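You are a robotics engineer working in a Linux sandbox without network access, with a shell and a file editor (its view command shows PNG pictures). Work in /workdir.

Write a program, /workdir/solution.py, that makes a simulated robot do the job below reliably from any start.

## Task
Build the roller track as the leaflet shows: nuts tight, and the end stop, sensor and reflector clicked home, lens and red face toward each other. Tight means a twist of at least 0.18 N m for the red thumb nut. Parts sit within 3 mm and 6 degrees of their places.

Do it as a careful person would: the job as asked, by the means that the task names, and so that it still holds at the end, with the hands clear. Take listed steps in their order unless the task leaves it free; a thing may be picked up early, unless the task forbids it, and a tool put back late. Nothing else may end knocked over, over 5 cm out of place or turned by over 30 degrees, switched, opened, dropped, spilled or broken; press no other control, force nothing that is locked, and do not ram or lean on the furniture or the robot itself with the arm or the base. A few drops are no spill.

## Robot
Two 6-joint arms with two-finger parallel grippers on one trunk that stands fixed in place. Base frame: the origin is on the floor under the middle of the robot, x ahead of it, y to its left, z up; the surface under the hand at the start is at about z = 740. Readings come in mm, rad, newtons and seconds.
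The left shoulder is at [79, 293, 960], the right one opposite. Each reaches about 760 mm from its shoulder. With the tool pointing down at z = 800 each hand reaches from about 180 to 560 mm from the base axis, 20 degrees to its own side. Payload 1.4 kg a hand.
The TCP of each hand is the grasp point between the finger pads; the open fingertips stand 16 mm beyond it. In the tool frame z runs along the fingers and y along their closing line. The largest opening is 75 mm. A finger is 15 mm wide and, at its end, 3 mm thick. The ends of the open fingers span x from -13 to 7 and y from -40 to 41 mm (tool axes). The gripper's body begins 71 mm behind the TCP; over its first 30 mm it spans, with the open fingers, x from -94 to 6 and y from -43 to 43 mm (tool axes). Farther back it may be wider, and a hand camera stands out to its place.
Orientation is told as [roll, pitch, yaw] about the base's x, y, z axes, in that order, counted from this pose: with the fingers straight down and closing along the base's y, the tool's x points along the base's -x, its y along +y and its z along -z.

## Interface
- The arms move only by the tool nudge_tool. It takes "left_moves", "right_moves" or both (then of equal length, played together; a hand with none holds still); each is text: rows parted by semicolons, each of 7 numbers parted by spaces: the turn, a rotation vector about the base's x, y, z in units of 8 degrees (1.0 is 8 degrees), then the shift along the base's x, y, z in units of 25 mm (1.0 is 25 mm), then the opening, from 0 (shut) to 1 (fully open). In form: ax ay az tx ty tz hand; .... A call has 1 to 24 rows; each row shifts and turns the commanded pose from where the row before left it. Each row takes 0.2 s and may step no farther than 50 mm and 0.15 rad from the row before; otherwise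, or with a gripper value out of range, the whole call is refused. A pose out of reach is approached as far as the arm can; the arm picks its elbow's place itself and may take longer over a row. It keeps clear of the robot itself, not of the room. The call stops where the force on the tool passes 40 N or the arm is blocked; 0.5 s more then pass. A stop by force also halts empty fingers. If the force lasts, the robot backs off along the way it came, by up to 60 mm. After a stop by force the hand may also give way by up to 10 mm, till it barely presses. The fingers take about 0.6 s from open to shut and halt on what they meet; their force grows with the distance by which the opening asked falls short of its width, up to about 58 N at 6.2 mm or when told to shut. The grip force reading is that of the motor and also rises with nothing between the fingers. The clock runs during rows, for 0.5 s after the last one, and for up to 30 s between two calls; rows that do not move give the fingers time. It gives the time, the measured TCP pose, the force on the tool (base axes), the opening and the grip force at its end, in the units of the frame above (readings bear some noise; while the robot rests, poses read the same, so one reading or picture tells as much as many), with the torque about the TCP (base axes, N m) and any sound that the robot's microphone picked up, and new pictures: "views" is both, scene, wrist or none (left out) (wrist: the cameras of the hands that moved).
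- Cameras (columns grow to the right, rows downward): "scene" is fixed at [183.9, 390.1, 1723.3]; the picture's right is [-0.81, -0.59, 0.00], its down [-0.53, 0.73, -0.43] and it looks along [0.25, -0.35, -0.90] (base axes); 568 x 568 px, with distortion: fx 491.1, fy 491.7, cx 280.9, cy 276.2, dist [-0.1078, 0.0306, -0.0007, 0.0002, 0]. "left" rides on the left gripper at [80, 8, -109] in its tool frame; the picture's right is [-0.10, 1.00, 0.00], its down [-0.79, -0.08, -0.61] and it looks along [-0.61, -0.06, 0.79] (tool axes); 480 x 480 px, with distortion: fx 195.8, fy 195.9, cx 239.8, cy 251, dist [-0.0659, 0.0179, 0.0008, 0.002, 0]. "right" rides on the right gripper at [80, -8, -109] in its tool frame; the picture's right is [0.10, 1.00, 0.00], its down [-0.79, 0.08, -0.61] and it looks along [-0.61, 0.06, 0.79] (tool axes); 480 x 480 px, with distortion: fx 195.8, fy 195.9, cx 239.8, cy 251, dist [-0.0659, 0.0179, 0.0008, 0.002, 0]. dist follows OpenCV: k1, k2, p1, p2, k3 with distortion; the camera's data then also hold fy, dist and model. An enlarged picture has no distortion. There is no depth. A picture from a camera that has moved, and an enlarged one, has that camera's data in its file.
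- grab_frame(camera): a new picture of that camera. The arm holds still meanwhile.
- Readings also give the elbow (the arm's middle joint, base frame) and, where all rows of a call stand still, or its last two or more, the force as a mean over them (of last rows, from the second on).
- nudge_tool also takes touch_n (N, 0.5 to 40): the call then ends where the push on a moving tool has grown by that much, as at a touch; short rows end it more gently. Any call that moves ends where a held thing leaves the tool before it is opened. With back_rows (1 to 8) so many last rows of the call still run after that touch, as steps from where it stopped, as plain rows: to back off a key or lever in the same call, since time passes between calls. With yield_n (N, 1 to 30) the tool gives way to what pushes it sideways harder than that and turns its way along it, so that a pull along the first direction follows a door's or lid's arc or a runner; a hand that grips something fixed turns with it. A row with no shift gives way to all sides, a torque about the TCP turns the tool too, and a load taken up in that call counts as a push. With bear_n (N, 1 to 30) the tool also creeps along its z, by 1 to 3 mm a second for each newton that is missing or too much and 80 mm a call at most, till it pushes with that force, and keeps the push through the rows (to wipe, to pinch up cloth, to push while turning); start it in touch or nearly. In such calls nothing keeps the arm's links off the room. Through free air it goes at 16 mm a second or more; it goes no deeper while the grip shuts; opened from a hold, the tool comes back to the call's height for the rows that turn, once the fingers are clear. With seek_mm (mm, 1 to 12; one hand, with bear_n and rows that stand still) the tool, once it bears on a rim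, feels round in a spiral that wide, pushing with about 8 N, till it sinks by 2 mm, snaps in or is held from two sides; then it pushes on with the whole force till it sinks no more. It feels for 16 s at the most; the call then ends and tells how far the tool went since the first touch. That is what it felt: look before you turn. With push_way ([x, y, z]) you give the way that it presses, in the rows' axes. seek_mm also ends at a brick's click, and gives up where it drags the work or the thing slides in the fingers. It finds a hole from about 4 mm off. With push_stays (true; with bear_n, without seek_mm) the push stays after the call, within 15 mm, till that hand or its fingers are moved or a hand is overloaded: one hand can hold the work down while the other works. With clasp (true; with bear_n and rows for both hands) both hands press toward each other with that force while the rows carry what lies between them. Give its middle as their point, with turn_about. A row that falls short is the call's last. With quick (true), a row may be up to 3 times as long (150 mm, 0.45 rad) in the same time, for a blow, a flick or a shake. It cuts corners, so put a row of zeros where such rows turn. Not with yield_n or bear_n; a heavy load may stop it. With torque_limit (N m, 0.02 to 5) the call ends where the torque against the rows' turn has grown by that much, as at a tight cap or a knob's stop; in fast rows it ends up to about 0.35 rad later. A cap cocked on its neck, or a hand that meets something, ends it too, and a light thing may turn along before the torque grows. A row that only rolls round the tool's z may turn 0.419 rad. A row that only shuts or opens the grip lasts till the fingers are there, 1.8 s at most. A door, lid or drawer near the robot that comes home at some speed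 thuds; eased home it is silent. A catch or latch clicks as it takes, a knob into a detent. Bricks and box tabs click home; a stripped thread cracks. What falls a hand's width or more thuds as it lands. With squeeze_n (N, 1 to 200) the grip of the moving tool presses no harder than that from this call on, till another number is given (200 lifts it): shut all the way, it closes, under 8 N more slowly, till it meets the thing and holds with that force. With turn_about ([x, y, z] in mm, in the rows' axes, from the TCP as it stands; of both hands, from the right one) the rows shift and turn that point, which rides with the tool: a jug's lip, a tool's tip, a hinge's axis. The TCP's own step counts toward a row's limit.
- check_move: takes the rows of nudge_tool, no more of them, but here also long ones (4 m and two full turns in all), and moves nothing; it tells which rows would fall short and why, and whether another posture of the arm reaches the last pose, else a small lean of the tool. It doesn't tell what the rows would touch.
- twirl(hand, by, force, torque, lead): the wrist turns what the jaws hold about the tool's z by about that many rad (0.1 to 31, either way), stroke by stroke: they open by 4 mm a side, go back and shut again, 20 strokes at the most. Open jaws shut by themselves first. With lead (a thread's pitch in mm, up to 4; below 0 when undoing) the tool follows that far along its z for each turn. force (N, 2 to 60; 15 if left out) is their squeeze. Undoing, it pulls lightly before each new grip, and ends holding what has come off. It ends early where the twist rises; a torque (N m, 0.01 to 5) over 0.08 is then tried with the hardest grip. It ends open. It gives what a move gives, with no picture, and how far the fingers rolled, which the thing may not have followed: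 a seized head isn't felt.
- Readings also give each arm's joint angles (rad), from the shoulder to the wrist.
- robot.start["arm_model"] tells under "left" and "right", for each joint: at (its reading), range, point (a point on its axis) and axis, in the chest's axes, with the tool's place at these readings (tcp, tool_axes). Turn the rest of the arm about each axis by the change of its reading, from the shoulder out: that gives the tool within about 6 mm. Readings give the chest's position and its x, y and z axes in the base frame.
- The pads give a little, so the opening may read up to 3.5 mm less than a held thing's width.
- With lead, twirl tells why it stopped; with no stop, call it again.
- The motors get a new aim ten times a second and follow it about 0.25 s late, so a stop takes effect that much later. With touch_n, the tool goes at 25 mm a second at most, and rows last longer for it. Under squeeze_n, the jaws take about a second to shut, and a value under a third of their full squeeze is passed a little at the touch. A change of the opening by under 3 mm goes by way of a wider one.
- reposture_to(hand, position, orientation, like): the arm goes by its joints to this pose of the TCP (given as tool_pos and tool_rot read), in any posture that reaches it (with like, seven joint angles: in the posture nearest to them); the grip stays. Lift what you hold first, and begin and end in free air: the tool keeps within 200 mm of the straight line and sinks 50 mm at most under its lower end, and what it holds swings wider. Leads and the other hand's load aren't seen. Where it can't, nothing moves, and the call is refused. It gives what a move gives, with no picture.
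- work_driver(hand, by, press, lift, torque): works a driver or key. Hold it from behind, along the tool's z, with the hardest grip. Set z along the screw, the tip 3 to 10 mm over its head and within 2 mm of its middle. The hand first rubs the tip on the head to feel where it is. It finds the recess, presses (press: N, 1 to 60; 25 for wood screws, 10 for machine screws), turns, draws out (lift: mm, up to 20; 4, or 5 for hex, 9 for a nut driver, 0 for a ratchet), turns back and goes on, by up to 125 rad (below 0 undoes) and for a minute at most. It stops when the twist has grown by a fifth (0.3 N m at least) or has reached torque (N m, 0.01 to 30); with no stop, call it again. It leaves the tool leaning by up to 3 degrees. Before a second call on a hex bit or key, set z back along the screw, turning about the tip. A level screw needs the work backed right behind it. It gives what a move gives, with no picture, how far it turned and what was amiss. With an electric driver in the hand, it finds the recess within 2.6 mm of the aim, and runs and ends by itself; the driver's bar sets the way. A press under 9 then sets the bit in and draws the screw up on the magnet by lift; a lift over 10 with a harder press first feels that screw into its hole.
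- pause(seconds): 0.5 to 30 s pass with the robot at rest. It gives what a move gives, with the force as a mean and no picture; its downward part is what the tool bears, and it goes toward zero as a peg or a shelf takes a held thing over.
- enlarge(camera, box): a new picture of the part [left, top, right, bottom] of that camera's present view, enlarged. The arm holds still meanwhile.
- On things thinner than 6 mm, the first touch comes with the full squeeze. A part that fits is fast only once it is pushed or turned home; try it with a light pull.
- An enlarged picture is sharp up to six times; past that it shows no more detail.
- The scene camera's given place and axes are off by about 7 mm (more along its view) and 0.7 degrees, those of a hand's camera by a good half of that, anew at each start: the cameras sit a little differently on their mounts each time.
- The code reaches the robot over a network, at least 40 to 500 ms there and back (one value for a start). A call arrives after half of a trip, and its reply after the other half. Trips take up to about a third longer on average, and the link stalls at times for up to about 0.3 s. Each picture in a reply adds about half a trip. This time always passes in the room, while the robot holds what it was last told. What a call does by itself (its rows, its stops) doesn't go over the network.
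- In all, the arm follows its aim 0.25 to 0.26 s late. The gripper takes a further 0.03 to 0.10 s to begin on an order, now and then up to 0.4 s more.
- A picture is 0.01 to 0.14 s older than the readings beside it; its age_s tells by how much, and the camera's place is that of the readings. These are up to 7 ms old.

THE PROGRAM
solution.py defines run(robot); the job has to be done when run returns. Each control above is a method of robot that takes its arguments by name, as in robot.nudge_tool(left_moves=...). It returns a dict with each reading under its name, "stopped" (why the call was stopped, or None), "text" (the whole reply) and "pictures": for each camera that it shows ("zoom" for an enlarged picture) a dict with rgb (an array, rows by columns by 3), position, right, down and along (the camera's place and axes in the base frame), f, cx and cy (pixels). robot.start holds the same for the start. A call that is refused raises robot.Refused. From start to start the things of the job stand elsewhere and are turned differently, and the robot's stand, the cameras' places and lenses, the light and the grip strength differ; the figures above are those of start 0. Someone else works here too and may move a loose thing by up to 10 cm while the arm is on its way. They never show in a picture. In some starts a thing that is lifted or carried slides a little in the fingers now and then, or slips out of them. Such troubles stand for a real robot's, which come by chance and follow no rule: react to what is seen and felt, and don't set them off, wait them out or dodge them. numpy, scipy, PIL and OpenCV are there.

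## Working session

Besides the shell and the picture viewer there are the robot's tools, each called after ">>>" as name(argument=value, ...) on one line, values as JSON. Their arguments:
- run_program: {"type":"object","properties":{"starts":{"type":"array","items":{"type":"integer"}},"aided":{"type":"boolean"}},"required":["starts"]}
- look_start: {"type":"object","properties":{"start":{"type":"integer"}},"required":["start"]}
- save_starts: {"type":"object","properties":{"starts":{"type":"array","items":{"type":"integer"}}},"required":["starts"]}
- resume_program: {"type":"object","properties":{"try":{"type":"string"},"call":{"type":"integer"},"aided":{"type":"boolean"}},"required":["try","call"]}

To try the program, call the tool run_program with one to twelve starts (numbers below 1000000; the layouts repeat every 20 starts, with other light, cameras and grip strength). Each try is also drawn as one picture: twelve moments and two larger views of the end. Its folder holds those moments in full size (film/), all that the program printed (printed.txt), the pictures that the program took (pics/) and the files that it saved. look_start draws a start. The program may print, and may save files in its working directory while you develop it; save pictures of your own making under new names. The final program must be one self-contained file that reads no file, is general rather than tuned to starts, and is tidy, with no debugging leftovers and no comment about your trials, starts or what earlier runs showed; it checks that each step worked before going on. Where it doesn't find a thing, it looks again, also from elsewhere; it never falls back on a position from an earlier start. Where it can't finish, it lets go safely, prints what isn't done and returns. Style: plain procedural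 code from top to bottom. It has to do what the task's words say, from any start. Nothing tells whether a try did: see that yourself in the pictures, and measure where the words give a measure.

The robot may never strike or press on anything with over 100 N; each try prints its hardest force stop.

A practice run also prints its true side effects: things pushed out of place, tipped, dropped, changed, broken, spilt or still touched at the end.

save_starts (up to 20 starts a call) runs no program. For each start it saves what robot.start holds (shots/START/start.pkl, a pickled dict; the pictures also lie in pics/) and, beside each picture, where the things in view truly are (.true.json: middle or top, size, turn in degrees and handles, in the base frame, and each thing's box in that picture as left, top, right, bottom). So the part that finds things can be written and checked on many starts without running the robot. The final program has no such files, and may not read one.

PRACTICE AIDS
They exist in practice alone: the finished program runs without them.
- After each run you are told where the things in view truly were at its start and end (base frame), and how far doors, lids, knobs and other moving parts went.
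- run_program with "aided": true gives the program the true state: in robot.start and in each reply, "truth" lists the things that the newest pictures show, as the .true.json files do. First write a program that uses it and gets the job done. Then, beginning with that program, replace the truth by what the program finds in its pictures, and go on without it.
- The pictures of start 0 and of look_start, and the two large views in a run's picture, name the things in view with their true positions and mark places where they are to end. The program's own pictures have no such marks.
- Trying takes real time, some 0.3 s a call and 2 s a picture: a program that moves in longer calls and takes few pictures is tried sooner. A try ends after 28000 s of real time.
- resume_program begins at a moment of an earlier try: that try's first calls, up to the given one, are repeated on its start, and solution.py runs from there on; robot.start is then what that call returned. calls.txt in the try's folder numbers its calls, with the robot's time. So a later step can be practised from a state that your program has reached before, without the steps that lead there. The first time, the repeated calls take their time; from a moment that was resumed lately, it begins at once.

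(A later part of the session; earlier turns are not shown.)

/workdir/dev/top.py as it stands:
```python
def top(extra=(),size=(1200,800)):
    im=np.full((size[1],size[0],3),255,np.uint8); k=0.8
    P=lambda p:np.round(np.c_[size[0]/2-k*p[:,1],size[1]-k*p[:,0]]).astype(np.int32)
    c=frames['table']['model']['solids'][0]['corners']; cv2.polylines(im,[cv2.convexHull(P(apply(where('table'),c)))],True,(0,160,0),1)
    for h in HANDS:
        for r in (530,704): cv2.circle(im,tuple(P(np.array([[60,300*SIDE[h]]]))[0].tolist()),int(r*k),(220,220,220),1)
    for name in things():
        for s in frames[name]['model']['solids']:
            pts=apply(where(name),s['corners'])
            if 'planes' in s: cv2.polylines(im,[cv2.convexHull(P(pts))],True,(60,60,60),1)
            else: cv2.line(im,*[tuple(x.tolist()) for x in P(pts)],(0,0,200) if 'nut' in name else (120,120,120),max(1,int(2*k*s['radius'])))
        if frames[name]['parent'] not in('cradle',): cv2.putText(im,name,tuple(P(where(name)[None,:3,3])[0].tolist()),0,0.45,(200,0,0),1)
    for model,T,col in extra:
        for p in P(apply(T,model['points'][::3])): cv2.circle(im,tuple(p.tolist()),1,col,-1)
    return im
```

View /workdir/tmp/m.png

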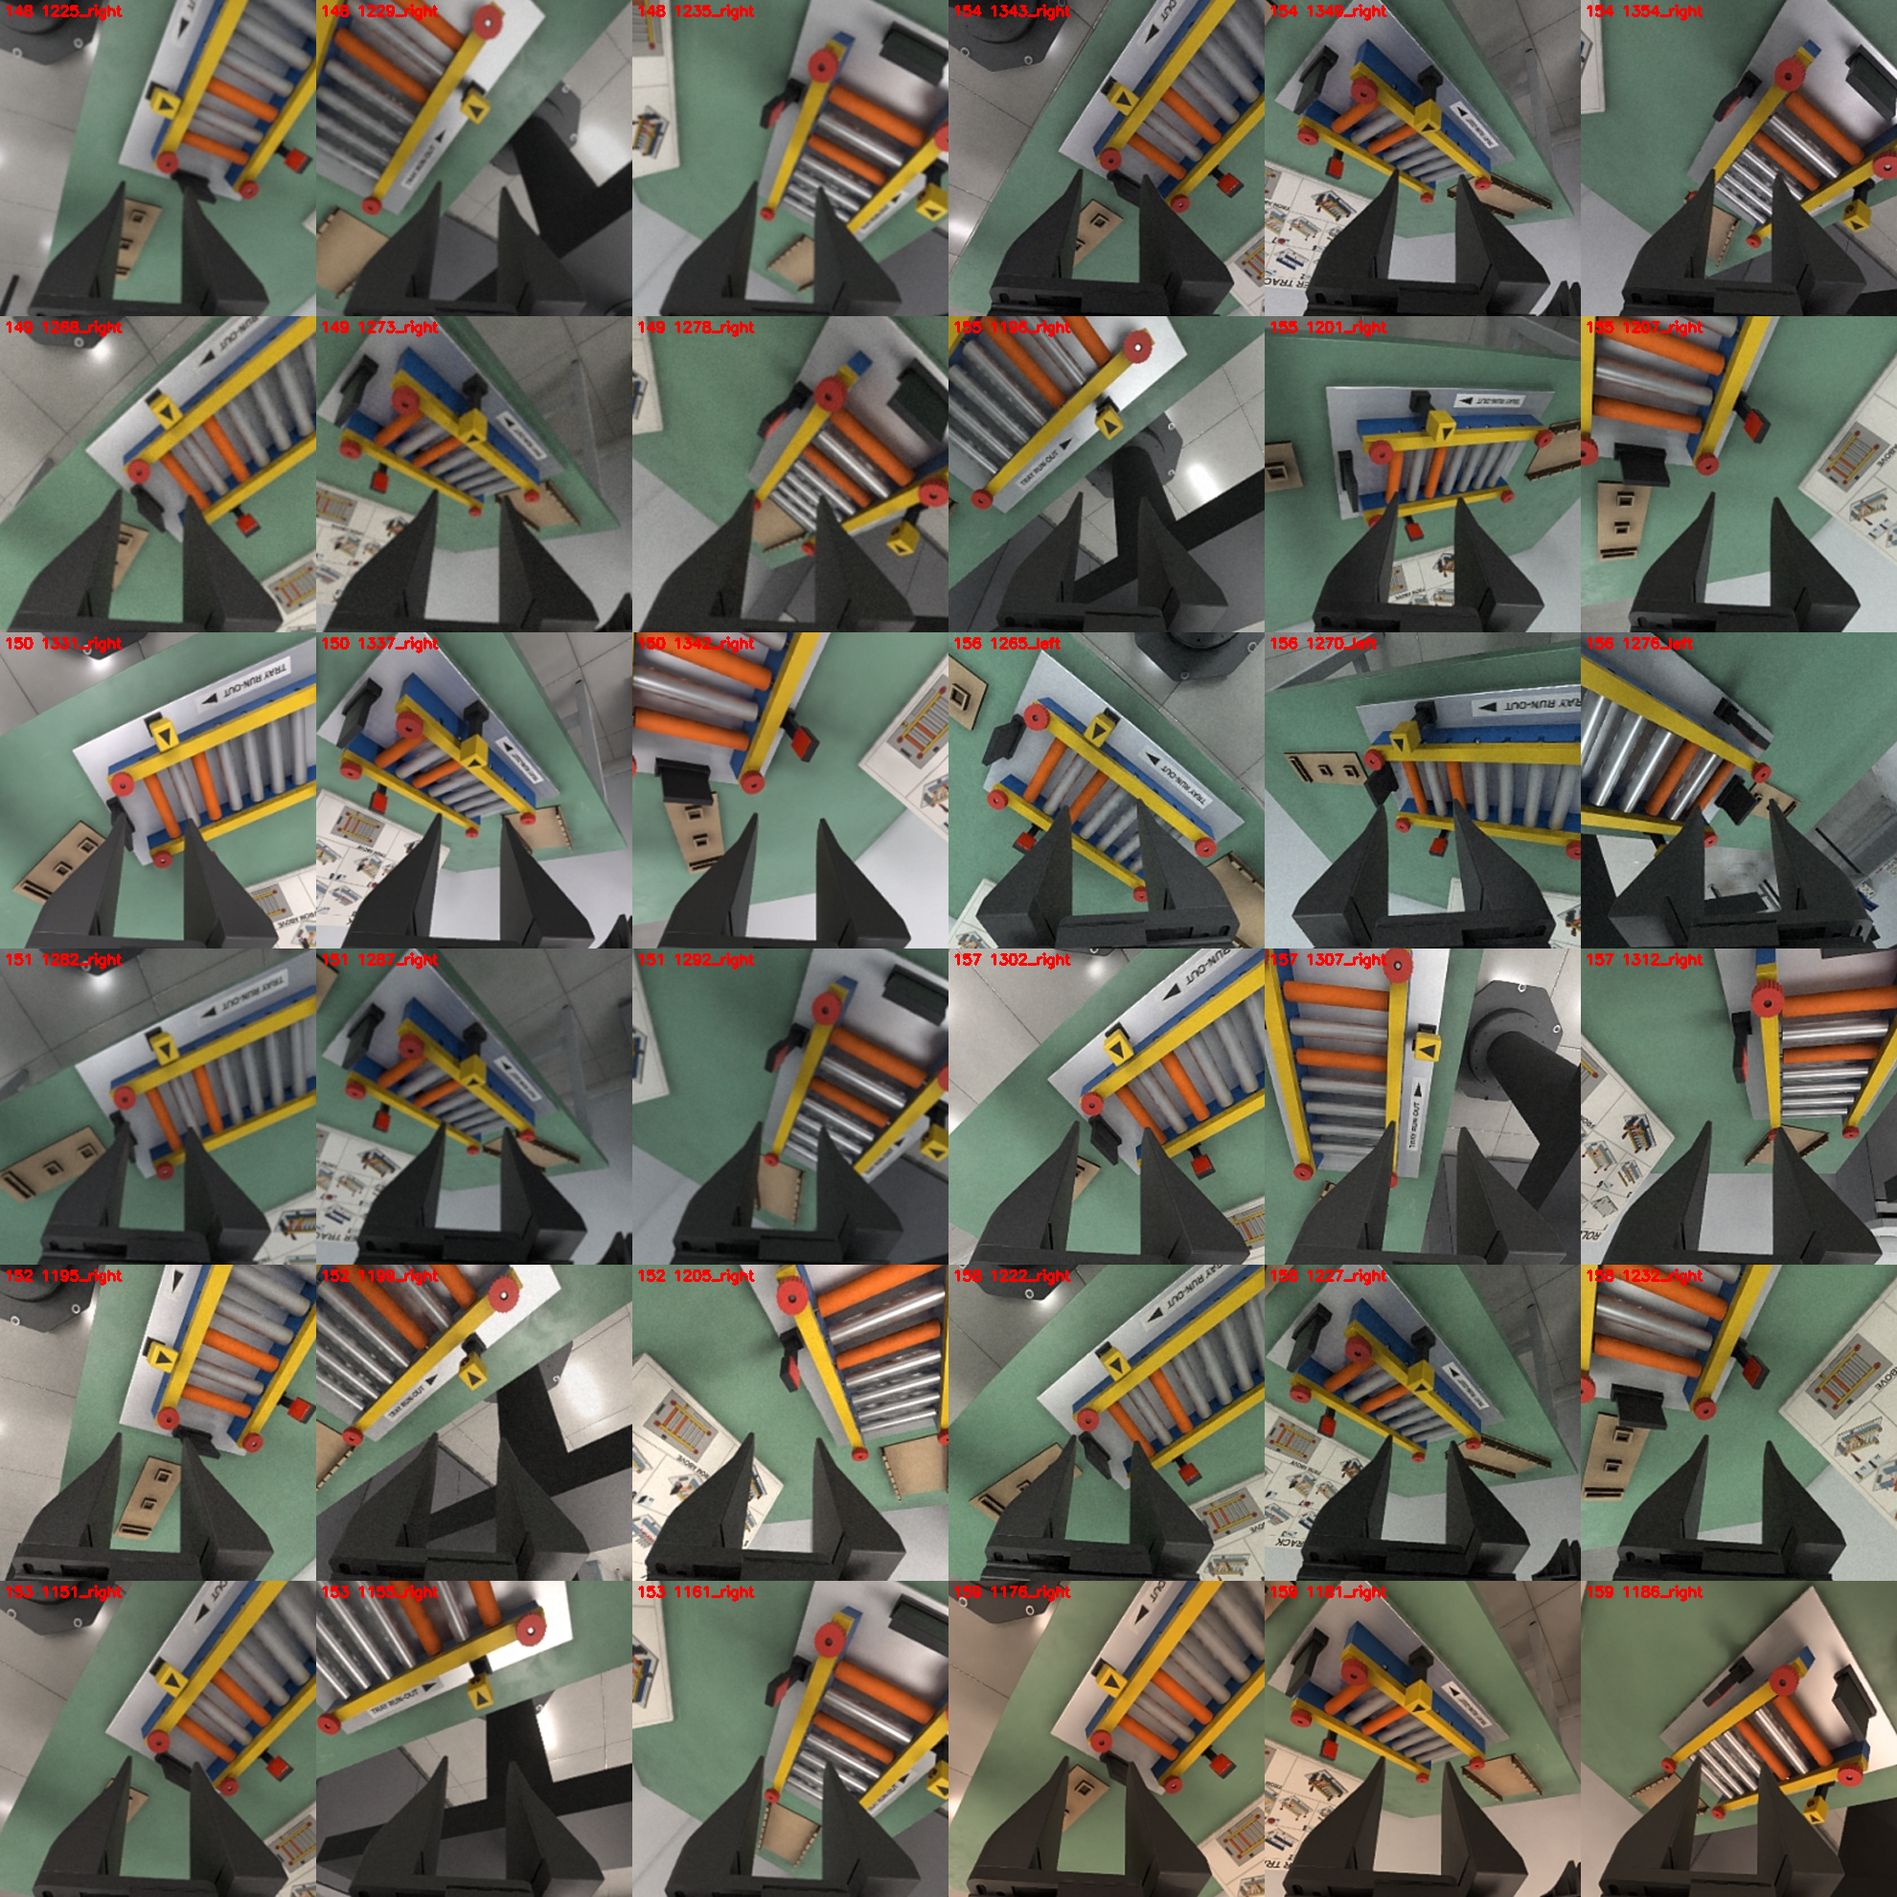

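>>> run_program(starts=[160,161,162,163,164,165,166,167,168,169,170,171])

```text
start 160: the program ran to its end; ended at 1757 s after 1138 calls; force stops 0; side effects: none; picture: runs/046_start160/film.png
truly, at the start (base frame, mm): notched rail middle [576.0, 264.0, 757.0], turned 90.0 degrees; guide strip middle [585.0, -435.0, 746.0], turned -91.0 degrees; notched rail middle [690.0, 228.0, 757.0], turned -92.0 degrees; guide strip middle [633.0, -439.0, 746.0], turned -85.0 degrees; steel roller middle [447.0, 334.0, 760.0], turned -87.0 degrees; steel roller middle [443.0, 406.0, 760.0], turned -87.0 degrees; steel roller middle [453.0, 191.0, 760.0], turned -87.0 degrees; steel roller middle [448.0, 298.0, 760.0], turned -87.0 degrees; orange roller middle [451.0, 227.0, 760.0], turned -87.0 degrees; steel roller middle [450.0, 263.0, 760.0], turned -87.0 degrees; orange roller middle [445.0, 370.0, 760.0], turned -87.0 degrees; red thumb nut middle [714.0, -304.0, 747.0], turned -17.0 degrees; red thumb nut middle [729.0, -128.0, 747.0], turned 149.0 degrees; red thumb nut middle [324.0, -303.0, 747.0], turned 20.0 degrees; red thumb nut middle [429.0, -575.0, 747.0], turned -2.0 degrees; end stop middle [428.0, -454.0, 776.0], turned -89.0 degrees
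truly, at the end (base frame, mm): notched rail middle [486.0, -80.0, 769.0], turned 91.0 degrees; guide strip middle [487.0, -82.0, 792.0], turned 91.0 degrees; notched rail middle [362.0, -82.0, 769.0], turned -89.0 degrees; guide strip middle [362.0, -84.0, 792.0], turned 91.0 degrees; steel roller middle [421.0, -17.0, 779.0], turned -89.0 degrees; steel roller middle [421.0, 15.0, 779.0], turned -89.0 degrees; steel roller middle [424.0, -145.0, 779.0], turned -89.0 degrees; steel roller middle [421.0, -49.0, 779.0], turned -89.0 degrees; orange roller middle [425.0, -177.0, 779.0], turned -89.0 degrees; steel roller middle [423.0, -81.0, 779.0], turned -89.0 degrees; orange roller middle [425.0, -113.0, 779.0], turned -89.0 degrees; red thumb nut middle [489.0, -206.0, 805.0], turned -62.0 degrees; red thumb nut middle [365.0, -208.0, 805.0], turned 5.0 degrees; red thumb nut middle [484.0, 44.0, 805.0], turned 107.0 degrees; red thumb nut middle [361.0, 42.0, 805.0], turned -149.0 degrees; end stop middle [428.0, -238.0, 782.0], turned -89.0 degrees
The nut 2 is tight at 0.58 N m.
The nut 1 is tight at 0.50 N m.
The nut 3 is tight at 0.71 N m.
The nut 4 is tight at 0.81 N m.

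start 161: the program ran to its end; ended at 2005 s after 1159 calls; force stops 0; side effects: none; picture: runs/046_start161/film.png
truly, at the start (base frame, mm): notched rail middle [699.0, 367.0, 757.0], turned 83.0 degrees; guide strip middle [745.0, -322.0, 746.0], turned -96.0 degrees; notched rail middle [575.0, 439.0, 757.0], turned -64.0 degrees; guide strip middle [584.0, -351.0, 746.0], turned 94.0 degrees; steel roller middle [390.0, 458.0, 760.0], turned -89.0 degrees; steel roller middle [388.0, 530.0, 760.0], turned -89.0 degrees; steel roller middle [393.0, 315.0, 760.0], turned -89.0 degrees; steel roller middle [390.0, 422.0, 760.0], turned -89.0 degrees; orange roller middle [392.0, 350.0, 760.0], turned -89.0 degrees; steel roller middle [391.0, 387.0, 760.0], turned -89.0 degrees; orange roller middle [389.0, 494.0, 760.0], turned -89.0 degrees; red thumb nut middle [368.0, -212.0, 747.0], turned -75.0 degrees; red thumb nut middle [345.0, -321.0, 747.0], turned -101.0 degrees; red thumb nut middle [380.0, 31.0, 747.0], turned -146.0 degrees; red thumb nut middle [641.0, -171.0, 747.0], turned -104.0 degrees; end stop middle [470.0, -338.0, 776.0], turned -105.0 degrees
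truly, at the end (base frame, mm): notched rail middle [396.0, 67.0, 769.0], turned 91.0 degrees; guide strip middle [396.0, 65.0, 792.0], turned -89.0 degrees; notched rail middle [520.0, 70.0, 769.0], turned -89.0 degrees; guide strip middle [521.0, 70.0, 792.0], turned -88.0 degrees; steel roller middle [456.0, 133.0, 779.0], turned -89.0 degrees; steel roller middle [455.0, 164.0, 779.0], turned -88.0 degrees; steel roller middle [458.0, 5.0, 779.0], turned -89.0 degrees; steel roller middle [456.0, 100.0, 779.0], turned -88.0 degrees; orange roller middle [460.0, -27.0, 779.0], turned -89.0 degrees; steel roller middle [457.0, 69.0, 779.0], turned -89.0 degrees; orange roller middle [458.0, 37.0, 779.0], turned -88.0 degrees; red thumb nut middle [518.0, 194.0, 805.0], turned -57.0 degrees; red thumb nut middle [394.0, 191.0, 805.0], turned -156.0 degrees; red thumb nut middle [524.0, -56.0, 805.0], turned 113.0 degrees; red thumb nut middle [400.0, -59.0, 805.0], turned -111.0 degrees; end stop middle [463.0, -88.0, 782.0], turned -89.0 degrees
The nut 4 is tight at 0.54 N m.
The nut 2 is tight at 0.52 N m.
The nut 1 is tight at 0.79 N m.
The nut 3 is tight at 0.42 N m.

start 162: the program ran to its end; ended at 2306 s after 1163 calls; force stops 0; side effects: none; picture: runs/046_start162/film.png
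truly, at the start (base frame, mm): notched rail middle [575.0, 289.0, 757.0], turned -88.0 degrees; guide strip middle [562.0, -432.0, 746.0], turned 89.0 degrees; notched rail middle [643.0, 306.0, 757.0], turned -87.0 degrees; guide strip middle [742.0, -462.0, 746.0], turned 64.0 degrees; steel roller middle [446.0, 310.0, 760.0], turned -98.0 degrees; steel roller middle [457.0, 381.0, 760.0], turned -98.0 degrees; steel roller middle [425.0, 169.0, 760.0], turned -98.0 degrees; steel roller middle [441.0, 275.0, 760.0], turned -98.0 degrees; orange roller middle [430.0, 203.0, 760.0], turned -98.0 degrees; steel roller middle [436.0, 240.0, 760.0], turned -98.0 degrees; orange roller middle [451.0, 346.0, 760.0], turned -98.0 degrees; red thumb nut middle [372.0, -554.0, 747.0], turned 15.0 degrees; red thumb nut middle [639.0, -332.0, 747.0], turned -146.0 degrees; red thumb nut middle [634.0, -509.0, 747.0], turned 100.0 degrees; red thumb nut middle [427.0, -522.0, 747.0], turned 79.0 degrees; end stop middle [429.0, -455.0, 776.0], turned -83.0 degrees
truly, at the end (base frame, mm): notched rail middle [496.0, -77.0, 769.0], turned -89.0 degrees; guide strip middle [495.0, -78.0, 792.0], turned -90.0 degrees; notched rail middle [371.0, -78.0, 769.0], turned -89.0 degrees; guide strip middle [372.0, -79.0, 792.0], turned 90.0 degrees; steel roller middle [431.0, -13.0, 779.0], turned -89.0 degrees; steel roller middle [431.0, 18.0, 779.0], turned -90.0 degrees; steel roller middle [432.0, -141.0, 779.0], turned -89.0 degrees; steel roller middle [431.0, -45.0, 779.0], turned -89.0 degrees; orange roller middle [434.0, -173.0, 779.0], turned -89.0 degrees; steel roller middle [432.0, -77.0, 779.0], turned -89.0 degrees; orange roller middle [433.0, -109.0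, 779.0], turned -89.0 degrees; red thumb nut middle [370.0, 46.0, 805.0], turned -146.0 degrees; red thumb nut middle [494.0, 47.0, 805.0], turned -142.0 degrees; red thumb nut middle [373.0, -204.0, 805.0], turned 126.0 degrees; red thumb nut middle [497.0, -203.0, 805.0], turned 101.0 degrees; end stop middle [435.0, -234.0, 782.0], turned -89.0 degrees
The nut 3 is tight at 0.55 N m.
The nut 1 is tight at 0.69 N m.
The nut 2 is tight at 0.73 N m.
The nut 4 is tight at 0.87 N m.

start 163: the program ran to its end; ended at 2333 s after 1263 calls; force stops 0; side effects: none; picture: runs/046_start163/film.png
truly, at the start (base frame, mm): notched rail middle [620.0, 411.0, 757.0], turned -80.0 degrees; guide strip middle [614.0, -284.0, 746.0], turned -85.0 degrees; notched rail middle [732.0, 413.0, 757.0], turned -91.0 degrees; guide strip middle [689.0, -302.0, 746.0], turned -84.0 degrees; steel roller middle [470.0, 443.0, 760.0], turned -101.0 degrees; steel roller middle [483.0, 514.0, 760.0], turned -101.0 degrees; steel roller middle [444.0, 302.0, 760.0], turned -101.0 degrees; steel roller middle [463.0, 408.0, 760.0], turned -101.0 degrees; orange roller middle [450.0, 337.0, 760.0], turned -101.0 degrees; steel roller middle [457.0, 373.0, 760.0], turned -101.0 degrees; orange roller middle [477.0, 478.0, 760.0], turned -101.0 degrees; red thumb nut middle [405.0, -258.0, 747.0], turned 15.0 degrees; red thumb nut middle [417.0, -99.0, 747.0], turned -89.0 degrees; red thumb nut middle [549.0, -430.0, 747.0], turned 40.0 degrees; red thumb nut middle [543.0, -221.0, 747.0], turned -170.0 degrees; end stop middle [475.0, -305.0, 776.0], turned -90.0 degrees
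truly, at the end (base frame, mm): notched rail middle [488.0, 73.0, 769.0], turned -90.0 degrees; guide strip middle [487.0, 72.0, 792.0], turned 90.0 degrees; notched rail middle [363.0, 73.0, 769.0], turned 90.0 degrees; guide strip middle [364.0, 72.0, 792.0], turned -90.0 degrees; steel roller middle [426.0, 137.0, 779.0], turned -90.0 degrees; steel roller middle [425.0, 169.0, 779.0], turned -90.0 degrees; steel roller middle [424.0, 10.0, 779.0], turned -90.0 degrees; steel roller middle [425.0, 106.0, 779.0], turned -90.0 degrees; orange roller middle [424.0, -22.0, 779.0], turned -90.0 degrees; steel roller middle [426.0, 74.0, 779.0], turned -90.0 degrees; orange roller middle [424.0, 42.0, 779.0], turned -90.0 degrees; red thumb nut middle [488.0, -52.0, 805.0], turned -21.0 degrees; red thumb nut middle [364.0, 198.0, 805.0], turned -33.0 degrees; red thumb nut middle [364.0, -52.0, 805.0], turned 41.0 degrees; red thumb nut middle [488.0, 198.0, 805.0], turned 167.0 degrees; end stop middle [426.0, -83.0, 782.0], turned -90.0 degrees
A step has to be repeated, as the arm did not get there: stopped in row 15 (left hand): the held thing left the tool; the commanded pose is now the measured one.
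The nut 2 is tight at 0.65 N m.
The nut 1 is tight at 0.63 N m.
The nut 3 is tight at 0.54 N m.
The nut 4 is tight at 0.65 N m.
A step has to be repeated, as a part has slipped out.
A step has to be repeated, as the arm did not get there: stopped in row 1 (right hand): the held thing left the tool; the commanded pose is now the measured one.

start 164: the program ran to its end; ended at 1948 s after 1132 calls; force stops 0; side effects: none; picture: runs/046_start164/film.png
truly, at the start (base frame, mm): notched rail middle [692.0, 376.0, 757.0], turned -90.0 degrees; guide strip middle [622.0, -450.0, 746.0], turned 105.0 degrees; notched rail middle [638.0, 305.0, 757.0], turned -86.0 degrees; guide strip middle [791.0, -413.0, 746.0], turned -71.0 degrees; steel roller middle [496.0, 371.0, 760.0], turned -123.0 degrees; steel roller middle [536.0, 431.0, 760.0], turned -123.0 degrees; steel roller middle [418.0, 251.0, 760.0], turned -123.0 degrees; steel roller middle [477.0, 341.0, 760.0], turned -123.0 degrees; orange roller middle [437.0, 281.0, 760.0], turned -123.0 degrees; steel roller middle [457.0, 311.0, 760.0], turned -123.0 degrees; orange roller middle [516.0, 401.0, 760.0], turned -123.0 degrees; red thumb nut middle [368.0, -36.0, 747.0], turned 176.0 degrees; red thumb nut middle [540.0, -249.0, 747.0], turned 156.0 degrees; red thumb nut middle [543.0, -442.0, 747.0], turned -19.0 degrees; red thumb nut middle [337.0, -395.0, 747.0], turned 95.0 degrees; end stop middle [422.0, -391.0, 776.0], turned -91.0 degrees
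truly, at the end (base frame, mm): notched rail middle [393.0, -31.0, 769.0], turned 91.0 degrees; guide strip middle [518.0, -28.0, 792.0], turned -89.0 degrees; notched rail middle [518.0, -28.0, 769.0], turned -89.0 degrees; guide strip middle [394.0, -32.0, 792.0], turned 91.0 degrees; steel roller middle [453.0, 34.0, 779.0], turned -89.0 degrees; steel roller middle [452.0, 67.0, 779.0], turned -89.0 degrees; steel roller middle [455.0, -93.0, 779.0], turned -89.0 degrees; steel roller middle [454.0, 3.0, 779.0], turned -89.0 degrees; orange roller middle [457.0, -125.0, 779.0], turned -89.0 degrees; steel roller middle [454.0, -29.0, 779.0], turned -89.0 degrees; orange roller middle [456.0, -61.0, 779.0], turned -89.0 degrees; red thumb nut middle [515.0, 96.0, 805.0], turned 121.0 degrees; red thumb nut middle [520.0, -154.0, 805.0], turned 107.0 degrees; red thumb nut middle [396.0, -156.0, 805.0], turned 140.0 degrees; red thumb nut middle [391.0, 94.0, 805.0], turned 14.0 degrees; end stop middle [459.0, -186.0, 782.0], turned -89.0 degrees
The nut 4 is tight at 0.69 N m.
The nut 3 is tight at 0.65 N m.
The nut 1 is tight at 0.57 N m.
The nut 2 is tight at 0.46 N m.

start 165: the program ran to its end; ended at 1773 s after 1088 calls; force stops 0; side effects: none; picture: runs/046_start165/film.png
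truly, at the start (base frame, mm): notched rail middle [566.0, 374.0, 757.0], turned -92.0 degrees; guide strip middle [590.0, -422.0, 746.0], turned 93.0 degrees; notched rail middle [642.0, 456.0, 757.0], turned 74.0 degrees; guide strip middle [754.0, -376.0, 746.0], turned 141.0 degrees; steel roller middle [437.0, 427.0, 760.0], turned -104.0 degrees; steel roller middle [455.0, 496.0, 760.0], turned -104.0 degrees; steel roller middle [402.0, 288.0, 760.0], turned -104.0 degrees; steel roller middle [428.0, 392.0, 760.0], turned -104.0 degrees; orange roller middle [411.0, 322.0, 760.0], turned -104.0 degrees; steel roller middle [420.0, 358.0, 760.0], turned -104.0 degrees; orange roller middle [446.0, 462.0, 760.0], turned -104.0 degrees; red thumb nut middle [519.0, -349.0, 747.0], turned 129.0 degrees; red thumb nut middle [562.0, -224.0, 747.0], turned -162.0 degrees; red thumb nut middle [349.0, -242.0, 747.0], turned -8.0 degrees; red thumb nut middle [500.0, -428.0, 747.0], turned -98.0 degrees; end stop middle [417.0, -326.0, 776.0], turned -91.0 degrees
truly, at the end (base frame, mm): notched rail middle [517.0, 22.0, 769.0], turned 89.0 degrees; guide strip middle [517.0, 20.0, 792.0], turned -91.0 degrees; notched rail middle [393.0, 24.0, 769.0], turned -91.0 degrees; guide strip middle [393.0, 23.0, 792.0], turned -91.0 degrees; steel roller middle [456.0, 87.0, 779.0], turned -90.0 degrees; steel roller middle [456.0, 118.0, 779.0], turned -91.0 degrees; steel roller middle [453.0, -41.0, 779.0], turned -91.0 degrees; steel roller middle [454.0, 55.0, 779.0], turned -91.0 degrees; orange roller middle [453.0, -72.0, 779.0], turned -91.0 degrees; steel roller middle [455.0, 24.0, 779.0], turned -91.0 degrees; orange roller middle [453.0, -9.0,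 779.0], turned -91.0 degrees; red thumb nut middle [392.0, -102.0, 805.0], turned 107.0 degrees; red thumb nut middle [396.0, 148.0, 805.0], turned -137.0 degrees; red thumb nut middle [520.0, 146.0, 805.0], turned -17.0 degrees; red thumb nut middle [516.0, -104.0, 805.0], turned -109.0 degrees; end stop middle [453.0, -134.0, 782.0], turned -91.0 degrees
The nut 3 is tight at 0.70 N m.
The nut 2 is tight at 0.42 N m.
A step has to be repeated, as the nut 1 had moved.
The nut 4 is tight at 0.78 N m.
The nut 1 is tight at 0.84 N m.

start 166: the program ran to its end; ended at 2138 s after 1137 calls; force stops 0; side effects: none; picture: runs/046_start166/film.png
truly, at the start (base frame, mm): notched rail middle [526.0, 320.0, 757.0], turned 105.0 degrees; guide strip middle [603.0, -438.0, 746.0], turned 86.0 degrees; notched rail middle [707.0, 240.0, 757.0], turned -96.0 degrees; guide strip middle [667.0, -435.0, 746.0], turned 86.0 degrees; steel roller middle [397.0, 269.0, 760.0], turned -90.0 degrees; steel roller middle [398.0, 341.0, 760.0], turned -90.0 degrees; steel roller middle [396.0, 126.0, 760.0], turned -90.0 degrees; steel roller middle [397.0, 233.0, 760.0], turned -90.0 degrees; orange roller middle [396.0, 161.0, 760.0], turned -90.0 degrees; steel roller middle [397.0, 198.0, 760.0], turned -90.0 degrees; orange roller middle [398.0, 305.0, 760.0], turned -90.0 degrees; red thumb nut middle [543.0, -311.0, 747.0], turned -142.0 degrees; red thumb nut middle [352.0, -316.0, 747.0], turned 72.0 degrees; red thumb nut middle [381.0, -227.0, 747.0], turned -8.0 degrees; red thumb nut middle [525.0, -440.0, 747.0], turned 115.0 degrees; end stop middle [427.0, -437.0, 776.0], turned -92.0 degrees
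truly, at the end (base frame, mm): notched rail middle [488.0, -80.0, 769.0], turned 90.0 degrees; guide strip middle [488.0, -80.0, 792.0], turned -90.0 degrees; notched rail middle [364.0, -80.0, 769.0], turned 90.0 degrees; guide strip middle [364.0, -81.0, 792.0], turned -90.0 degrees; steel roller middle [425.0, -15.0, 779.0], turned -90.0 degrees; steel roller middle [426.0, 17.0, 779.0], turned -90.0 degrees; steel roller middle [424.0, -144.0, 779.0], turned -90.0 degrees; steel roller middle [424.0, -47.0, 779.0], turned -90.0 degrees; orange roller middle [424.0, -176.0, 779.0], turned -90.0 degrees; steel roller middle [424.0, -79.0, 779.0], turned -90.0 degrees; orange roller middle [425.0, -111.0, 779.0], turned -90.0 degrees; red thumb nut middle [488.0, -206.0, 805.0], turned 170.0 degrees; red thumb nut middle [489.0, 44.0, 805.0], turned -12.0 degrees; red thumb nut middle [365.0, 44.0, 805.0], turned 39.0 degrees; red thumb nut middle [364.0, -206.0, 805.0], turned -159.0 degrees; end stop middle [426.0, -237.0, 782.0], turned -90.0 degrees
The nut 3 is tight at 0.65 N m.
The nut 2 is tight at 0.71 N m.
The nut 1 is tight at 0.86 N m.
The nut 4 is tight at 0.62 N m.

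start 167: the program ran to its end; ended at 2093 s after 1209 calls; force stops 1, the hardest at 40 N; side effects: none; picture: runs/046_start167/film.png
truly, at the start (base frame, mm): notched rail middle [500.0, 407.0, 757.0], turned 8.0 degrees; guide strip middle [648.0, -468.0, 746.0], turned -93.0 degrees; notched rail middle [810.0, 236.0, 757.0], turned -92.0 degrees; guide strip middle [693.0, -475.0, 746.0], turned -91.0 degrees; steel roller middle [504.0, 231.0, 760.0], turned -88.0 degrees; steel roller middle [501.0, 303.0, 760.0], turned -88.0 degrees; steel roller middle [509.0, 88.0, 760.0], turned -88.0 degrees; steel roller middle [505.0, 195.0, 760.0], turned -88.0 degrees; orange roller middle [508.0, 123.0, 760.0], turned -88.0 degrees; steel roller middle [506.0, 160.0, 760.0], turned -88.0 degrees; orange roller middle [502.0, 267.0, 760.0], turned -88.0 degrees; red thumb nut middle [783.0, -470.0, 747.0], turned 27.0 degrees; red thumb nut middle [459.0, -390.0, 747.0], turned 68.0 degrees; red thumb nut middle [378.0, -319.0, 747.0], turned -141.0 degrees; red thumb nut middle [757.0, -418.0, 747.0], turned -14.0 degrees; end stop middle [531.0, -528.0, 776.0], turned -103.0 degrees
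truly, at the end (base frame, mm): notched rail middle [487.0, -135.0, 769.0], turned -90.0 degrees; guide strip middle [488.0, -135.0, 792.0], turned 90.0 degrees; notched rail middle [362.0, -134.0, 769.0], turned -90.0 degrees; guide strip middle [362.0, -136.0, 792.0], turned 90.0 degrees; steel roller middle [423.0, -70.0, 779.0], turned -90.0 degrees; steel roller middle [423.0, -38.0, 779.0], turned -90.0 degrees; steel roller middle [422.0, -199.0, 779.0], turned -90.0 degrees; steel roller middle [423.0, -102.0, 779.0], turned -90.0 degrees; orange roller middle [422.0, -231.0, 779.0], turned -90.0 degrees; steel roller middle [424.0, -134.0, 779.0], turned -90.0 degrees; orange roller middle [423.0, -167.0, 779.0], turned -90.0 degrees; red thumb nut middle [707.0, -535.0, 747.0], turned 48.0 degrees; red thumb nut middle [459.0, -390.0, 747.0], turned 68.0 degrees; red thumb nut middle [487.0, -10.0, 806.0], turned -95.0 degrees; red thumb nut middle [614.0, -549.0, 747.0], turned -41.0 degrees; end stop middle [431.0, -530.0, 770.0], turned -134.0 degrees
A step has to be repeated, as the nut 4 had moved.
A step has to be repeated, as the nut 4 had moved.
A step has to be repeated, as the fingers missed the nut 2.
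A step has to be repeated, as the fingers missed the nut 2.
A step has to be repeated, as the fingers missed the nut 2.
A step has to be repeated, as the fingers missed the nut 2.
A step has to be repeated, as the fingers missed the nut 2.
A step has to be repeated, as the fingers missed the nut 2.
A step has to be repeated, as the fingers missed the nut 2.
A step has to be repeated, as the fingers missed the nut 2.
Given up, as the fingers missed the nut 2.
Not done: nut, nut, nut, nut, stop, sensor, reflector

start 168: the program ran to its end; ended at 1821 s after 1136 calls; force stops 0; side effects: none; picture: runs/046_start168/film.png
truly, at the start (base frame, mm): notched rail middle [541.0, 359.0, 757.0], turned -93.0 degrees; guide strip middle [609.0, -408.0, 746.0], turned -88.0 degrees; notched rail middle [735.0, 349.0, 757.0], turned 178.0 degrees; guide strip middle [686.0, -141.0, 746.0], turned -84.0 degrees; steel roller middle [404.0, 365.0, 760.0], turned -98.0 degrees; steel roller middle [413.0, 436.0, 760.0], turned -98.0 degrees; steel roller middle [385.0, 223.0, 760.0], turned -98.0 degrees; steel roller middle [399.0, 329.0, 760.0], turned -98.0 degrees; orange roller middle [389.0, 258.0, 760.0], turned -98.0 degrees; steel roller middle [394.0, 294.0, 760.0], turned -98.0 degrees; orange roller middle [408.0, 401.0, 760.0], turned -98.0 degrees; red thumb nut middle [511.0, -389.0, 747.0], turned -126.0 degrees; red thumb nut middle [377.0, 58.0, 747.0], turned 151.0 degrees; red thumb nut middle [368.0, -98.0, 747.0], turned 100.0 degrees; red thumb nut middle [365.0, -496.0, 747.0], turned 139.0 degrees; end stop middle [409.0, -418.0, 776.0], turned -91.0 degrees
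truly, at the end (base frame, mm): notched rail middle [512.0, -28.0, 769.0], turned 91.0 degrees; guide strip middle [388.0, -32.0, 792.0], turned 91.0 degrees; notched rail middle [388.0, -30.0, 769.0], turned 91.0 degrees; guide strip middle [512.0, -28.0, 792.0], turned -89.0 degrees; steel roller middle [447.0, 36.0, 779.0], turned -89.0 degrees; steel roller middle [447.0, 67.0, 779.0], turned -89.0 degrees; steel roller middle [449.0, -92.0, 779.0], turned -89.0 degrees; steel roller middle [449.0, 3.0, 779.0], turned -89.0 degrees; orange roller middle [452.0, -124.0, 779.0], turned -89.0 degrees; steel roller middle [448.0, -28.0, 779.0], turned -89.0 degrees; orange roller middle [451.0, -60.0, 779.0], turned -89.0 degrees; red thumb nut middle [391.0, -156.0, 805.0], turned -123.0 degrees; red thumb nut middle [386.0, 94.0, 805.0], turned -100.0 degrees; red thumb nut middle [510.0, 97.0, 805.0], turned -71.0 degrees; red thumb nut middle [515.0, -153.0, 805.0], turned -21.0 degrees; end stop middle [454.0, -186.0, 782.0], turned -88.0 degrees
A step has to be repeated, as the nut 1 had moved.
The nut 1 is tight at 0.44 N m.
The nut 4 is tight at 0.64 N m.
The nut 2 is tight at 0.49 N m.
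The nut 3 is tight at 0.47 N m.

start 169: the program ran to its end; ended at 2337 s after 1152 calls; force stops 0; side effects: none; picture: runs/046_start169/film.png
truly, at the start (base frame, mm): notched rail middle [746.0, 301.0, 757.0], turned -92.0 degrees; guide strip middle [622.0, -354.0, 746.0], turned -86.0 degrees; notched rail middle [602.0, 415.0, 757.0], turned -80.0 degrees; guide strip middle [712.0, -356.0, 746.0], turned 101.0 degrees; steel roller middle [467.0, 378.0, 760.0], turned -95.0 degrees; steel roller middle [473.0, 450.0, 760.0], turned -95.0 degrees; steel roller middle [455.0, 235.0, 760.0], turned -95.0 degrees; steel roller middle [464.0, 342.0, 760.0], turned -95.0 degrees; orange roller middle [458.0, 270.0, 760.0], turned -95.0 degrees; steel roller middle [461.0, 307.0, 760.0], turned -95.0 degrees; orange roller middle [470.0, 414.0, 760.0], turned -95.0 degrees; red thumb nut middle [412.0, -71.0, 747.0], turned 125.0 degrees; red thumb nut middle [378.0, -316.0, 747.0], turned 44.0 degrees; red thumb nut middle [449.0, -417.0, 747.0], turned 18.0 degrees; red thumb nut middle [553.0, -415.0, 747.0], turned 6.0 degrees; end stop middle [538.0, -338.0, 776.0], turned -67.0 degrees
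truly, at the end (base frame, mm): notched rail middle [389.0, 22.0, 769.0], turned -90.0 degrees; guide strip middle [513.0, 20.0, 792.0], turned 90.0 degrees; notched rail middle [513.0, 22.0, 769.0], turned 90.0 degrees; guide strip middle [390.0, 20.0, 792.0], turned 90.0 degrees; steel roller middle [453.0, 86.0, 779.0], turned -90.0 degrees; steel roller middle [451.0, 118.0, 779.0], turned -90.0 degrees; steel roller middle [450.0, -42.0, 779.0], turned -90.0 degrees; steel roller middle [450.0, 54.0, 779.0], turned -90.0 degrees; orange roller middle [450.0, -74.0, 779.0], turned -90.0 degrees; steel roller middle [450.0, 22.0, 779.0], turned -90.0 degrees; orange roller middle [452.0, -10.0, 779.0], turned -90.0 degrees; red thumb nut middle [514.0, 146.0, 805.0], turned -86.0 degrees; red thumb nut middle [390.0, 146.0, 805.0], turned 3.0 degrees; red thumb nut middle [514.0, -104.0, 805.0], turned -12.0 degrees; red thumb nut middle [390.0, -104.0, 805.0], turned 0.0 degrees; end stop middle [452.0, -135.0, 782.0], turned -90.0 degrees
A step has to be repeated, as the rail 1 had moved.
The nut 4 is tight at 0.73 N m.
The nut 1 is tight at 0.78 N m.
The nut 2 is tight at 0.81 N m.
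The nut 3 is tight at 0.59 N m.

start 170: the program ran to its end; ended at 2141 s after 1318 calls; force stops 0; side effects: none; picture: runs/046_start170/film.png
truly, at the start (base frame, mm): notched rail middle [592.0, 359.0, 757.0], turned -93.0 degrees; guide strip middle [581.0, -312.0, 746.0], turned -90.0 degrees; notched rail middle [664.0, 361.0, 757.0], turned -95.0 degrees; guide strip middle [634.0, -351.0, 746.0], turned -92.0 degrees; steel roller middle [457.0, 390.0, 760.0], turned -102.0 degrees; steel roller middle [472.0, 461.0, 760.0], turned -102.0 degrees; steel roller middle [427.0, 250.0, 760.0], turned -102.0 degrees; steel roller middle [449.0, 355.0, 760.0], turned -102.0 degrees; orange roller middle [434.0, 285.0, 760.0], turned -102.0 degrees; steel roller middle [442.0, 321.0, 760.0], turned -102.0 degrees; orange roller middle [464.0, 426.0, 760.0], turned -102.0 degrees; red thumb nut middle [730.0, -208.0, 747.0], turned -151.0 degrees; red thumb nut middle [794.0, -309.0, 747.0], turned -132.0 degrees; red thumb nut middle [404.0, -429.0, 747.0], turned -107.0 degrees; red thumb nut middle [515.0, -432.0, 747.0], turned -171.0 degrees; end stop middle [514.0, -338.0, 776.0], turned -71.0 degrees
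truly, at the end (base frame, mm): notched rail middle [504.0, 21.0, 769.0], turned 90.0 degrees; guide strip middle [504.0, 19.0, 792.0], turned 90.0 degrees; notched rail middle [379.0, 20.0, 769.0], turned 90.0 degrees; guide strip middle [380.0, 19.0, 792.0], turned 91.0 degrees; steel roller middle [441.0, 85.0, 779.0], turned -89.0 degrees; steel roller middle [439.0, 117.0, 779.0], turned -89.0 degrees; steel roller middle [440.0, -43.0, 779.0], turned -90.0 degrees; steel roller middle [441.0, 53.0, 779.0], turned -89.0 degrees; orange roller middle [441.0, -75.0, 779.0], turned -90.0 degrees; steel roller middle [441.0, 21.0, 779.0], turned -90.0 degrees; orange roller middle [441.0, -11.0, 779.0], turned -90.0 degrees; red thumb nut middle [379.0, 144.0, 805.0], turned -44.0 degrees; red thumb nut middle [381.0, -106.0, 805.0], turned -144.0 degrees; red thumb nut middle [503.0, 145.0, 805.0], turned -43.0 degrees; red thumb nut middle [505.0, -105.0, 805.0], turned 178.0 degrees; end stop middle [443.0, -136.0, 782.0], turned -90.0 degrees
The nut 1 is tight at 0.48 N m.
The nut 3 is tight at 0.50 N m.
The nut 2 is tight at 0.59 N m.
The nut 4 is tight at 0.56 N m.

start 171: the program ran to its end; ended at 467 s after 194 calls; force stops 0; side effects: none; picture: runs/046_start171/film.png
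truly, at the start (base frame, mm): notched rail middle [637.0, 365.0, 757.0], turned 94.0 degrees; guide strip middle [635.0, -325.0, 746.0], turned -89.0 degrees; notched rail middle [796.0, 428.0, 757.0], turned -111.0 degrees; guide strip middle [680.0, -319.0, 746.0], turned 91.0 degrees; steel roller middle [467.0, 399.0, 760.0], turned -77.0 degrees; steel roller middle [450.0, 469.0, 760.0], turned -77.0 degrees; steel roller middle [500.0, 260.0, 760.0], turned -77.0 degrees; steel roller middle [475.0, 364.0, 760.0], turned -77.0 degrees; orange roller middle [492.0, 294.0, 760.0], turned -77.0 degrees; steel roller middle [484.0, 330.0, 760.0], turned -77.0 degrees; orange roller middle [459.0, 434.0, 760.0], turned -77.0 degrees; red thumb nut middle [580.0, -370.0, 747.0], turned 58.0 degrees; red thumb nut middle [534.0, -257.0, 747.0], turned -153.0 degrees; red thumb nut middle [382.0, -220.0, 747.0], turned 134.0 degrees; red thumb nut middle [459.0, -405.0, 747.0], turned 120.0 degrees; end stop middle [455.0, -340.0, 776.0], turned -89.0 degrees
truly, at the end (base frame, mm): notched rail middle [508.0, 23.0, 769.0], turned 90.0 degrees; guide strip middle [635.0, -325.0, 746.0], turned -89.0 degrees; notched rail middle [796.0, 428.0, 757.0], turned -111.0 degrees; guide strip middle [680.0, -319.0, 746.0], turned 91.0 degrees; steel roller middle [467.0, 399.0, 760.0], turned -77.0 degrees; steel roller middle [450.0, 469.0, 760.0], turned -77.0 degrees; steel roller middle [500.0, 260.0, 760.0], turned -77.0 degrees; steel roller middle [475.0, 364.0, 760.0], turned -77.0 degrees; orange roller middle [492.0, 294.0, 760.0], turned -77.0 degrees; steel roller middle [484.0, 330.0, 760.0], turned -77.0 degrees; orange roller middle [459.0, 434.0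, 760.0], turned -77.0 degrees; red thumb nut middle [580.0, -370.0, 747.0], turned 58.0 degrees; red thumb nut middle [535.0, -258.0, 747.0], turned -148.0 degrees; red thumb nut middle [382.0, -220.0, 747.0], turned 134.0 degrees; red thumb nut middle [459.0, -405.0, 747.0], turned 120.0 degrees; end stop middle [455.0, -340.0, 776.0], turned -89.0 degrees
A step has to be repeated, as the arm did not get there: stopped in row 6 (right hand): the held thing left the tool; the commanded pose is now the measured one.
A step has to be repeated, as there is no way to fetch the rail 2.
A step has to be repeated, as there is no way to fetch the rail 2.
A step has to be repeated, as there is no way to fetch the rail 2.
A step has to be repeated, as there is no way to fetch the rail 2.
A step has to be repeated, as there is no way to fetch the rail 2.
A step has to be repeated, as there is no way to fetch the rail 2.
A step has to be repeated, as there is no way to fetch the rail 2.
A step has to be repeated, as there is no way to fetch the rail 2.
Given up, as there is no way to fetch the rail 2.
Not done: rail, steel, steel, steel, steel, steel, orange, orange, strip, strip, nut, nut, nut, nut, stop, sensor, reflector
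```

```bash
cd /workdir; cat dev/t97.py | head -70; ls runs/046_start167/pics | grep png | sort -n | tail -60 | tr '\n' ' '; tail -150 runs/046_start167/calls.txt | awk '{printf "%s %s %s | ", $1,$2,substr($4,1,5)}'
```

```text
# dry run of the plan with given wrist offsets:  t97.py OFFSET N...
import sys
OFF=sys.argv[1]; NS=list(map(int,sys.argv[2:])); __name__='x'
exec(open('/workdir/dev/t44.py').read()); exec(open('/workdir/dev/top.py').read())
for n in NS:
    load(n); t=time.time(); MSG.clear(); out=[]
    if OFF!='-':
        for h in HANDS: arms[h]['offsets']=arms[h]['offsets'].copy(); arms[h]['offsets'][3]=float(OFF)
    try: bring_plate()
    except Trouble as e: MSG.append('!!!'+str(e)); setpose('plate',plate_goal()); cv2.imwrite(f'tmp/top_{n}_plate.png',top())
    out.append('plate %s %s %d'%(where('plate')[:2,3].round(),' '.join(m for m in MSG if '!' in m or 'drag' in m),len(MSG))); total=len(MSG)
    for i,(kind,places) in enumerate(leaflet()):
        MSG.clear()
        if kind=='strip' and any(kind_of(x)=='strip' for x in session['fitted']):
            try: gather_nuts()
            except Trouble as e:
                MSG.append('!!!'+str(e))
                for k in list(session['lost']): frames[k]['model']=MODELS[kind_of(k)]; del session['lost'][k]
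                cv2.imwrite(f'tmp/top_{n}_gather.png',top())
            for a in arms.values(): a['holds']=None
            if MSG: out.append('GATHER '+' '.join(MSG)+str([round(reach_to(where(x)[:3,3])) for x in things('nut')])); total+=len(MSG); MSG.clear()
        name=next_part(kind,places[0])
        if kind=='steel' and 1<i-2<4: frames[name].update(parent='plate',pose=places[0]); session['fitted'][name]=places[0]; continue
        before=top(); dry_fit(name,places)
        if kind=='nut': h,g,hs=turning_plan(name); MSG.append(('!' if len(hs)<50 or g is not NUT_GRIPS[0] else '')+'range%d:%s%.0f'%(2.5*len(hs),h[0],np.degrees(np.arccos(-g[2,2])))+' elbow %.2f'%(joints_for(h,shift(*where(name)[:3,3])@np.array([rot_z(x) for x in hs])@g)-arms[h]['offsets'])[:,2].min())
        m=' '.join(MSG); total+=len(MSG)
        if '!!!' in m: cv2.imwrite(f'tmp/top_{n}_{i}.png',before)
        if len(MSG)>7 or '!' in m or re.search(r'-> \S*/(2.[3-9]|3\.)',m) or os.environ.get('ALL'): out.append(m)
    print('L',n,OFF,'moves',total,'%.0f s'%(time.time()-t),'\n      '.join(out),flush=True)
989_right.png 991_right.png 993_right.png 999_right.png 1001_right.png 1003_right.png 1011_right.png 1014_right.png 1015_right.png 1017_left.png 1018_zoom.png 1023_right.png 1024_zoom.png 1028_right.png 1029_zoom.png 1032_right.png 1033_zoom.png 1035_right.png 1036_zoom.png 1038_right.png 1039_zoom.png 1042_right.png 1043_zoom.png 1047_zoom.png 1051_right.png 1053_right.png 1057_right.png 1061_right.png 1064_left.png 1067_left.png 1069_left.png 1072_right.png 1075_left.png 1076_zoom.png 1080_right.png 1081_zoom.png 1083_right.png 1084_zoom.png 1086_right.png 1087_zoom.png 1091_zoom.png 1094_right.png 1102_right.png 1110_right.png 1121_right.png 1129_right.png 1136_right.png 1144_right.png 1155_right.png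 1163_right.png 1176_right.png 1185_right.png 1196_right.png 1204_right.png 1215_right.png 1223_right.png 1229_right.png 1242_right.png 1251_right.png 1262_right.png 1060 1855.7 nudge | 1061 1856.6 repos | 1062 1857.9 nudge | 1063 1859.3 nudge | 1064 1862.8 nudge | 1065 1864.1 nudge | 1066 1867.4 nudge | 1067 1867.5 grab_ | 1068 1869.0 nudge | 1069 1870.1 nudge | 1070 1871.7 nudge | 1071 1875.2 nudge | 1072 1876.5 nudge | 1073 1879.8 nudge | 1074 1879.9 grab_ | 1075 1881.3 nudge | 1076 1882.4 nudge | 1077 1883.9 nudge | 1078 1887.2 nudge | 1079 1888.4 nudge | 1080 1891.7 nudge | 1081 1892.6 repos | 1082 1892.8 grab_ | 1083 1895.6 nudge | 1084 1896.5 repos | 1085 1898.6 nudge | 1086 1899.5 repos | 1087 1901.1 nudge | 1088 1902.0 repos | 1089 1904.1 nudge | 1090 1905.2 nudge | 1091 1907.2 nudge | 1092 1908.7 nudge | 1093 1908.8 grab_ | 1094 1910.9 nudge | 1095 1911.9 nudge | 1096 1913.6 nudge | 1097 1916.9 nudge | 1098 1918.1 nudge | 1099 1921.4 nudge | 1100 1922.3 repos | 1101 1922.4 grab_ | 1102 1925.3 nudge | 1103 1926.1 repos | 1104 1928.2 nudge | 1105 1929.1 repos | 1106 1931.3 nudge | 1107 1932.2 repos | 1108 1934.1 nudge | 1109 1935.2 nudge | 1110 1937.2 nudge | 1111 1938.7 nudge | 1112 1939.6 repos | 1113 1939.7 grab_ | 1114 1941.6 nudge | 1115 1942.6 nudge | 1116 1943.7 nudge | 1117 1945.2 nudge | 1118 1948.5 nudge | 1119 1949.7 nudge | 1120 1953.0 nudge | 1121 1953.9 repos | 1122 1954.0 grab_ | 1123 1956.9 nudge | 1124 1957.8 repos | 1125 1959.8 nudge | 1126 1960.7 repos | 1127 1963.0 nudge | 1128 1963.8 repos | 1129 1965.9 nudge | 1130 1967.0 nudge | 1131 1969.0 nudge | 1132 1970.5 nudge | 1133 1970.7 grab_ | 1134 1972.5 nudge | 1135 1973.6 nudge | 1136 1975.1 nudge | 1137 1978.3 nudge | 1138 1979.6 nudge | 1139 1983.1 nudge | 1140 1984.0 repos | 1141 1984.1 grab_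 | 1142 1987.0 nudge | 1143 1987.8 repos | 1144 1989.9 nudge | 1145 1990.8 repos | 1146 1992.8 nudge | 1147 1993.7 repos | 1148 1995.6 nudge | 1149 1996.6 nudge | 1150 1998.7 nudge | 1151 2000.2 nudge | 1152 2000.3 grab_ | 1153 2002.3 nudge | 1154 2003.4 nudge | 1155 2004.5 nudge | 1156 2006.0 nudge | 1157 2009.5 nudge | 1158 2010.7 nudge | 1159 2014.2 nudge | 1160 2014.4 grab_ | 1161 2016.4 nudge | 1162 2019.9 nudge | 1163 2021.2 nudge | 1164 2024.7 nudge | 1165 2025.5 repos | 1166 2025.7 grab_ | 1167 2028.5 nudge | 1168 2029.4 repos | 1169 2031.4 nudge | 1170 2032.3 repos | 1171 2034.6 nudge | 1172 2035.4 repos | 1173 2037.3 nudge | 1174 2038.4 nudge | 1175 2040.5 nudge | 1176 2041.9 nudge | 1177 2042.8 repos | 1178 2042.9 grab_ | 1179 2044.8 nudge | 1180 2045.9 nudge | 1181 2047.0 nudge | 1182 2047.8 repos | 1183 2049.9 nudge | 1184 2051.0 nudge | 1185 2053.0 nudge | 1186 2054.5 nudge | 1187 2054.7 grab_ | 1188 2056.5 nudge | 1189 2058.0 nudge | 1190 2060.4 nudge | 1191 2061.9 nudge | 1192 2063.4 nudge | 1193 2064.9 nudge | 1194 2066.1 nudge | 1195 2067.4 nudge | 1196 2070.9 nudge | 1197 2071.8 repos | 1198 2071.9 grab_ | 1199 2074.7 nudge | 1200 2075.6 repos | 1201 2077.7 nudge | 1202 2078.5 repos | 1203 2080.6 nudge | 1204 2081.5 repos | 1205 2083.3 nudge | 1206 2084.4 nudge | 1207 2086.4 nudge | 1208 2091.9 nudge | 1209 2093.4 nudge | 
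```

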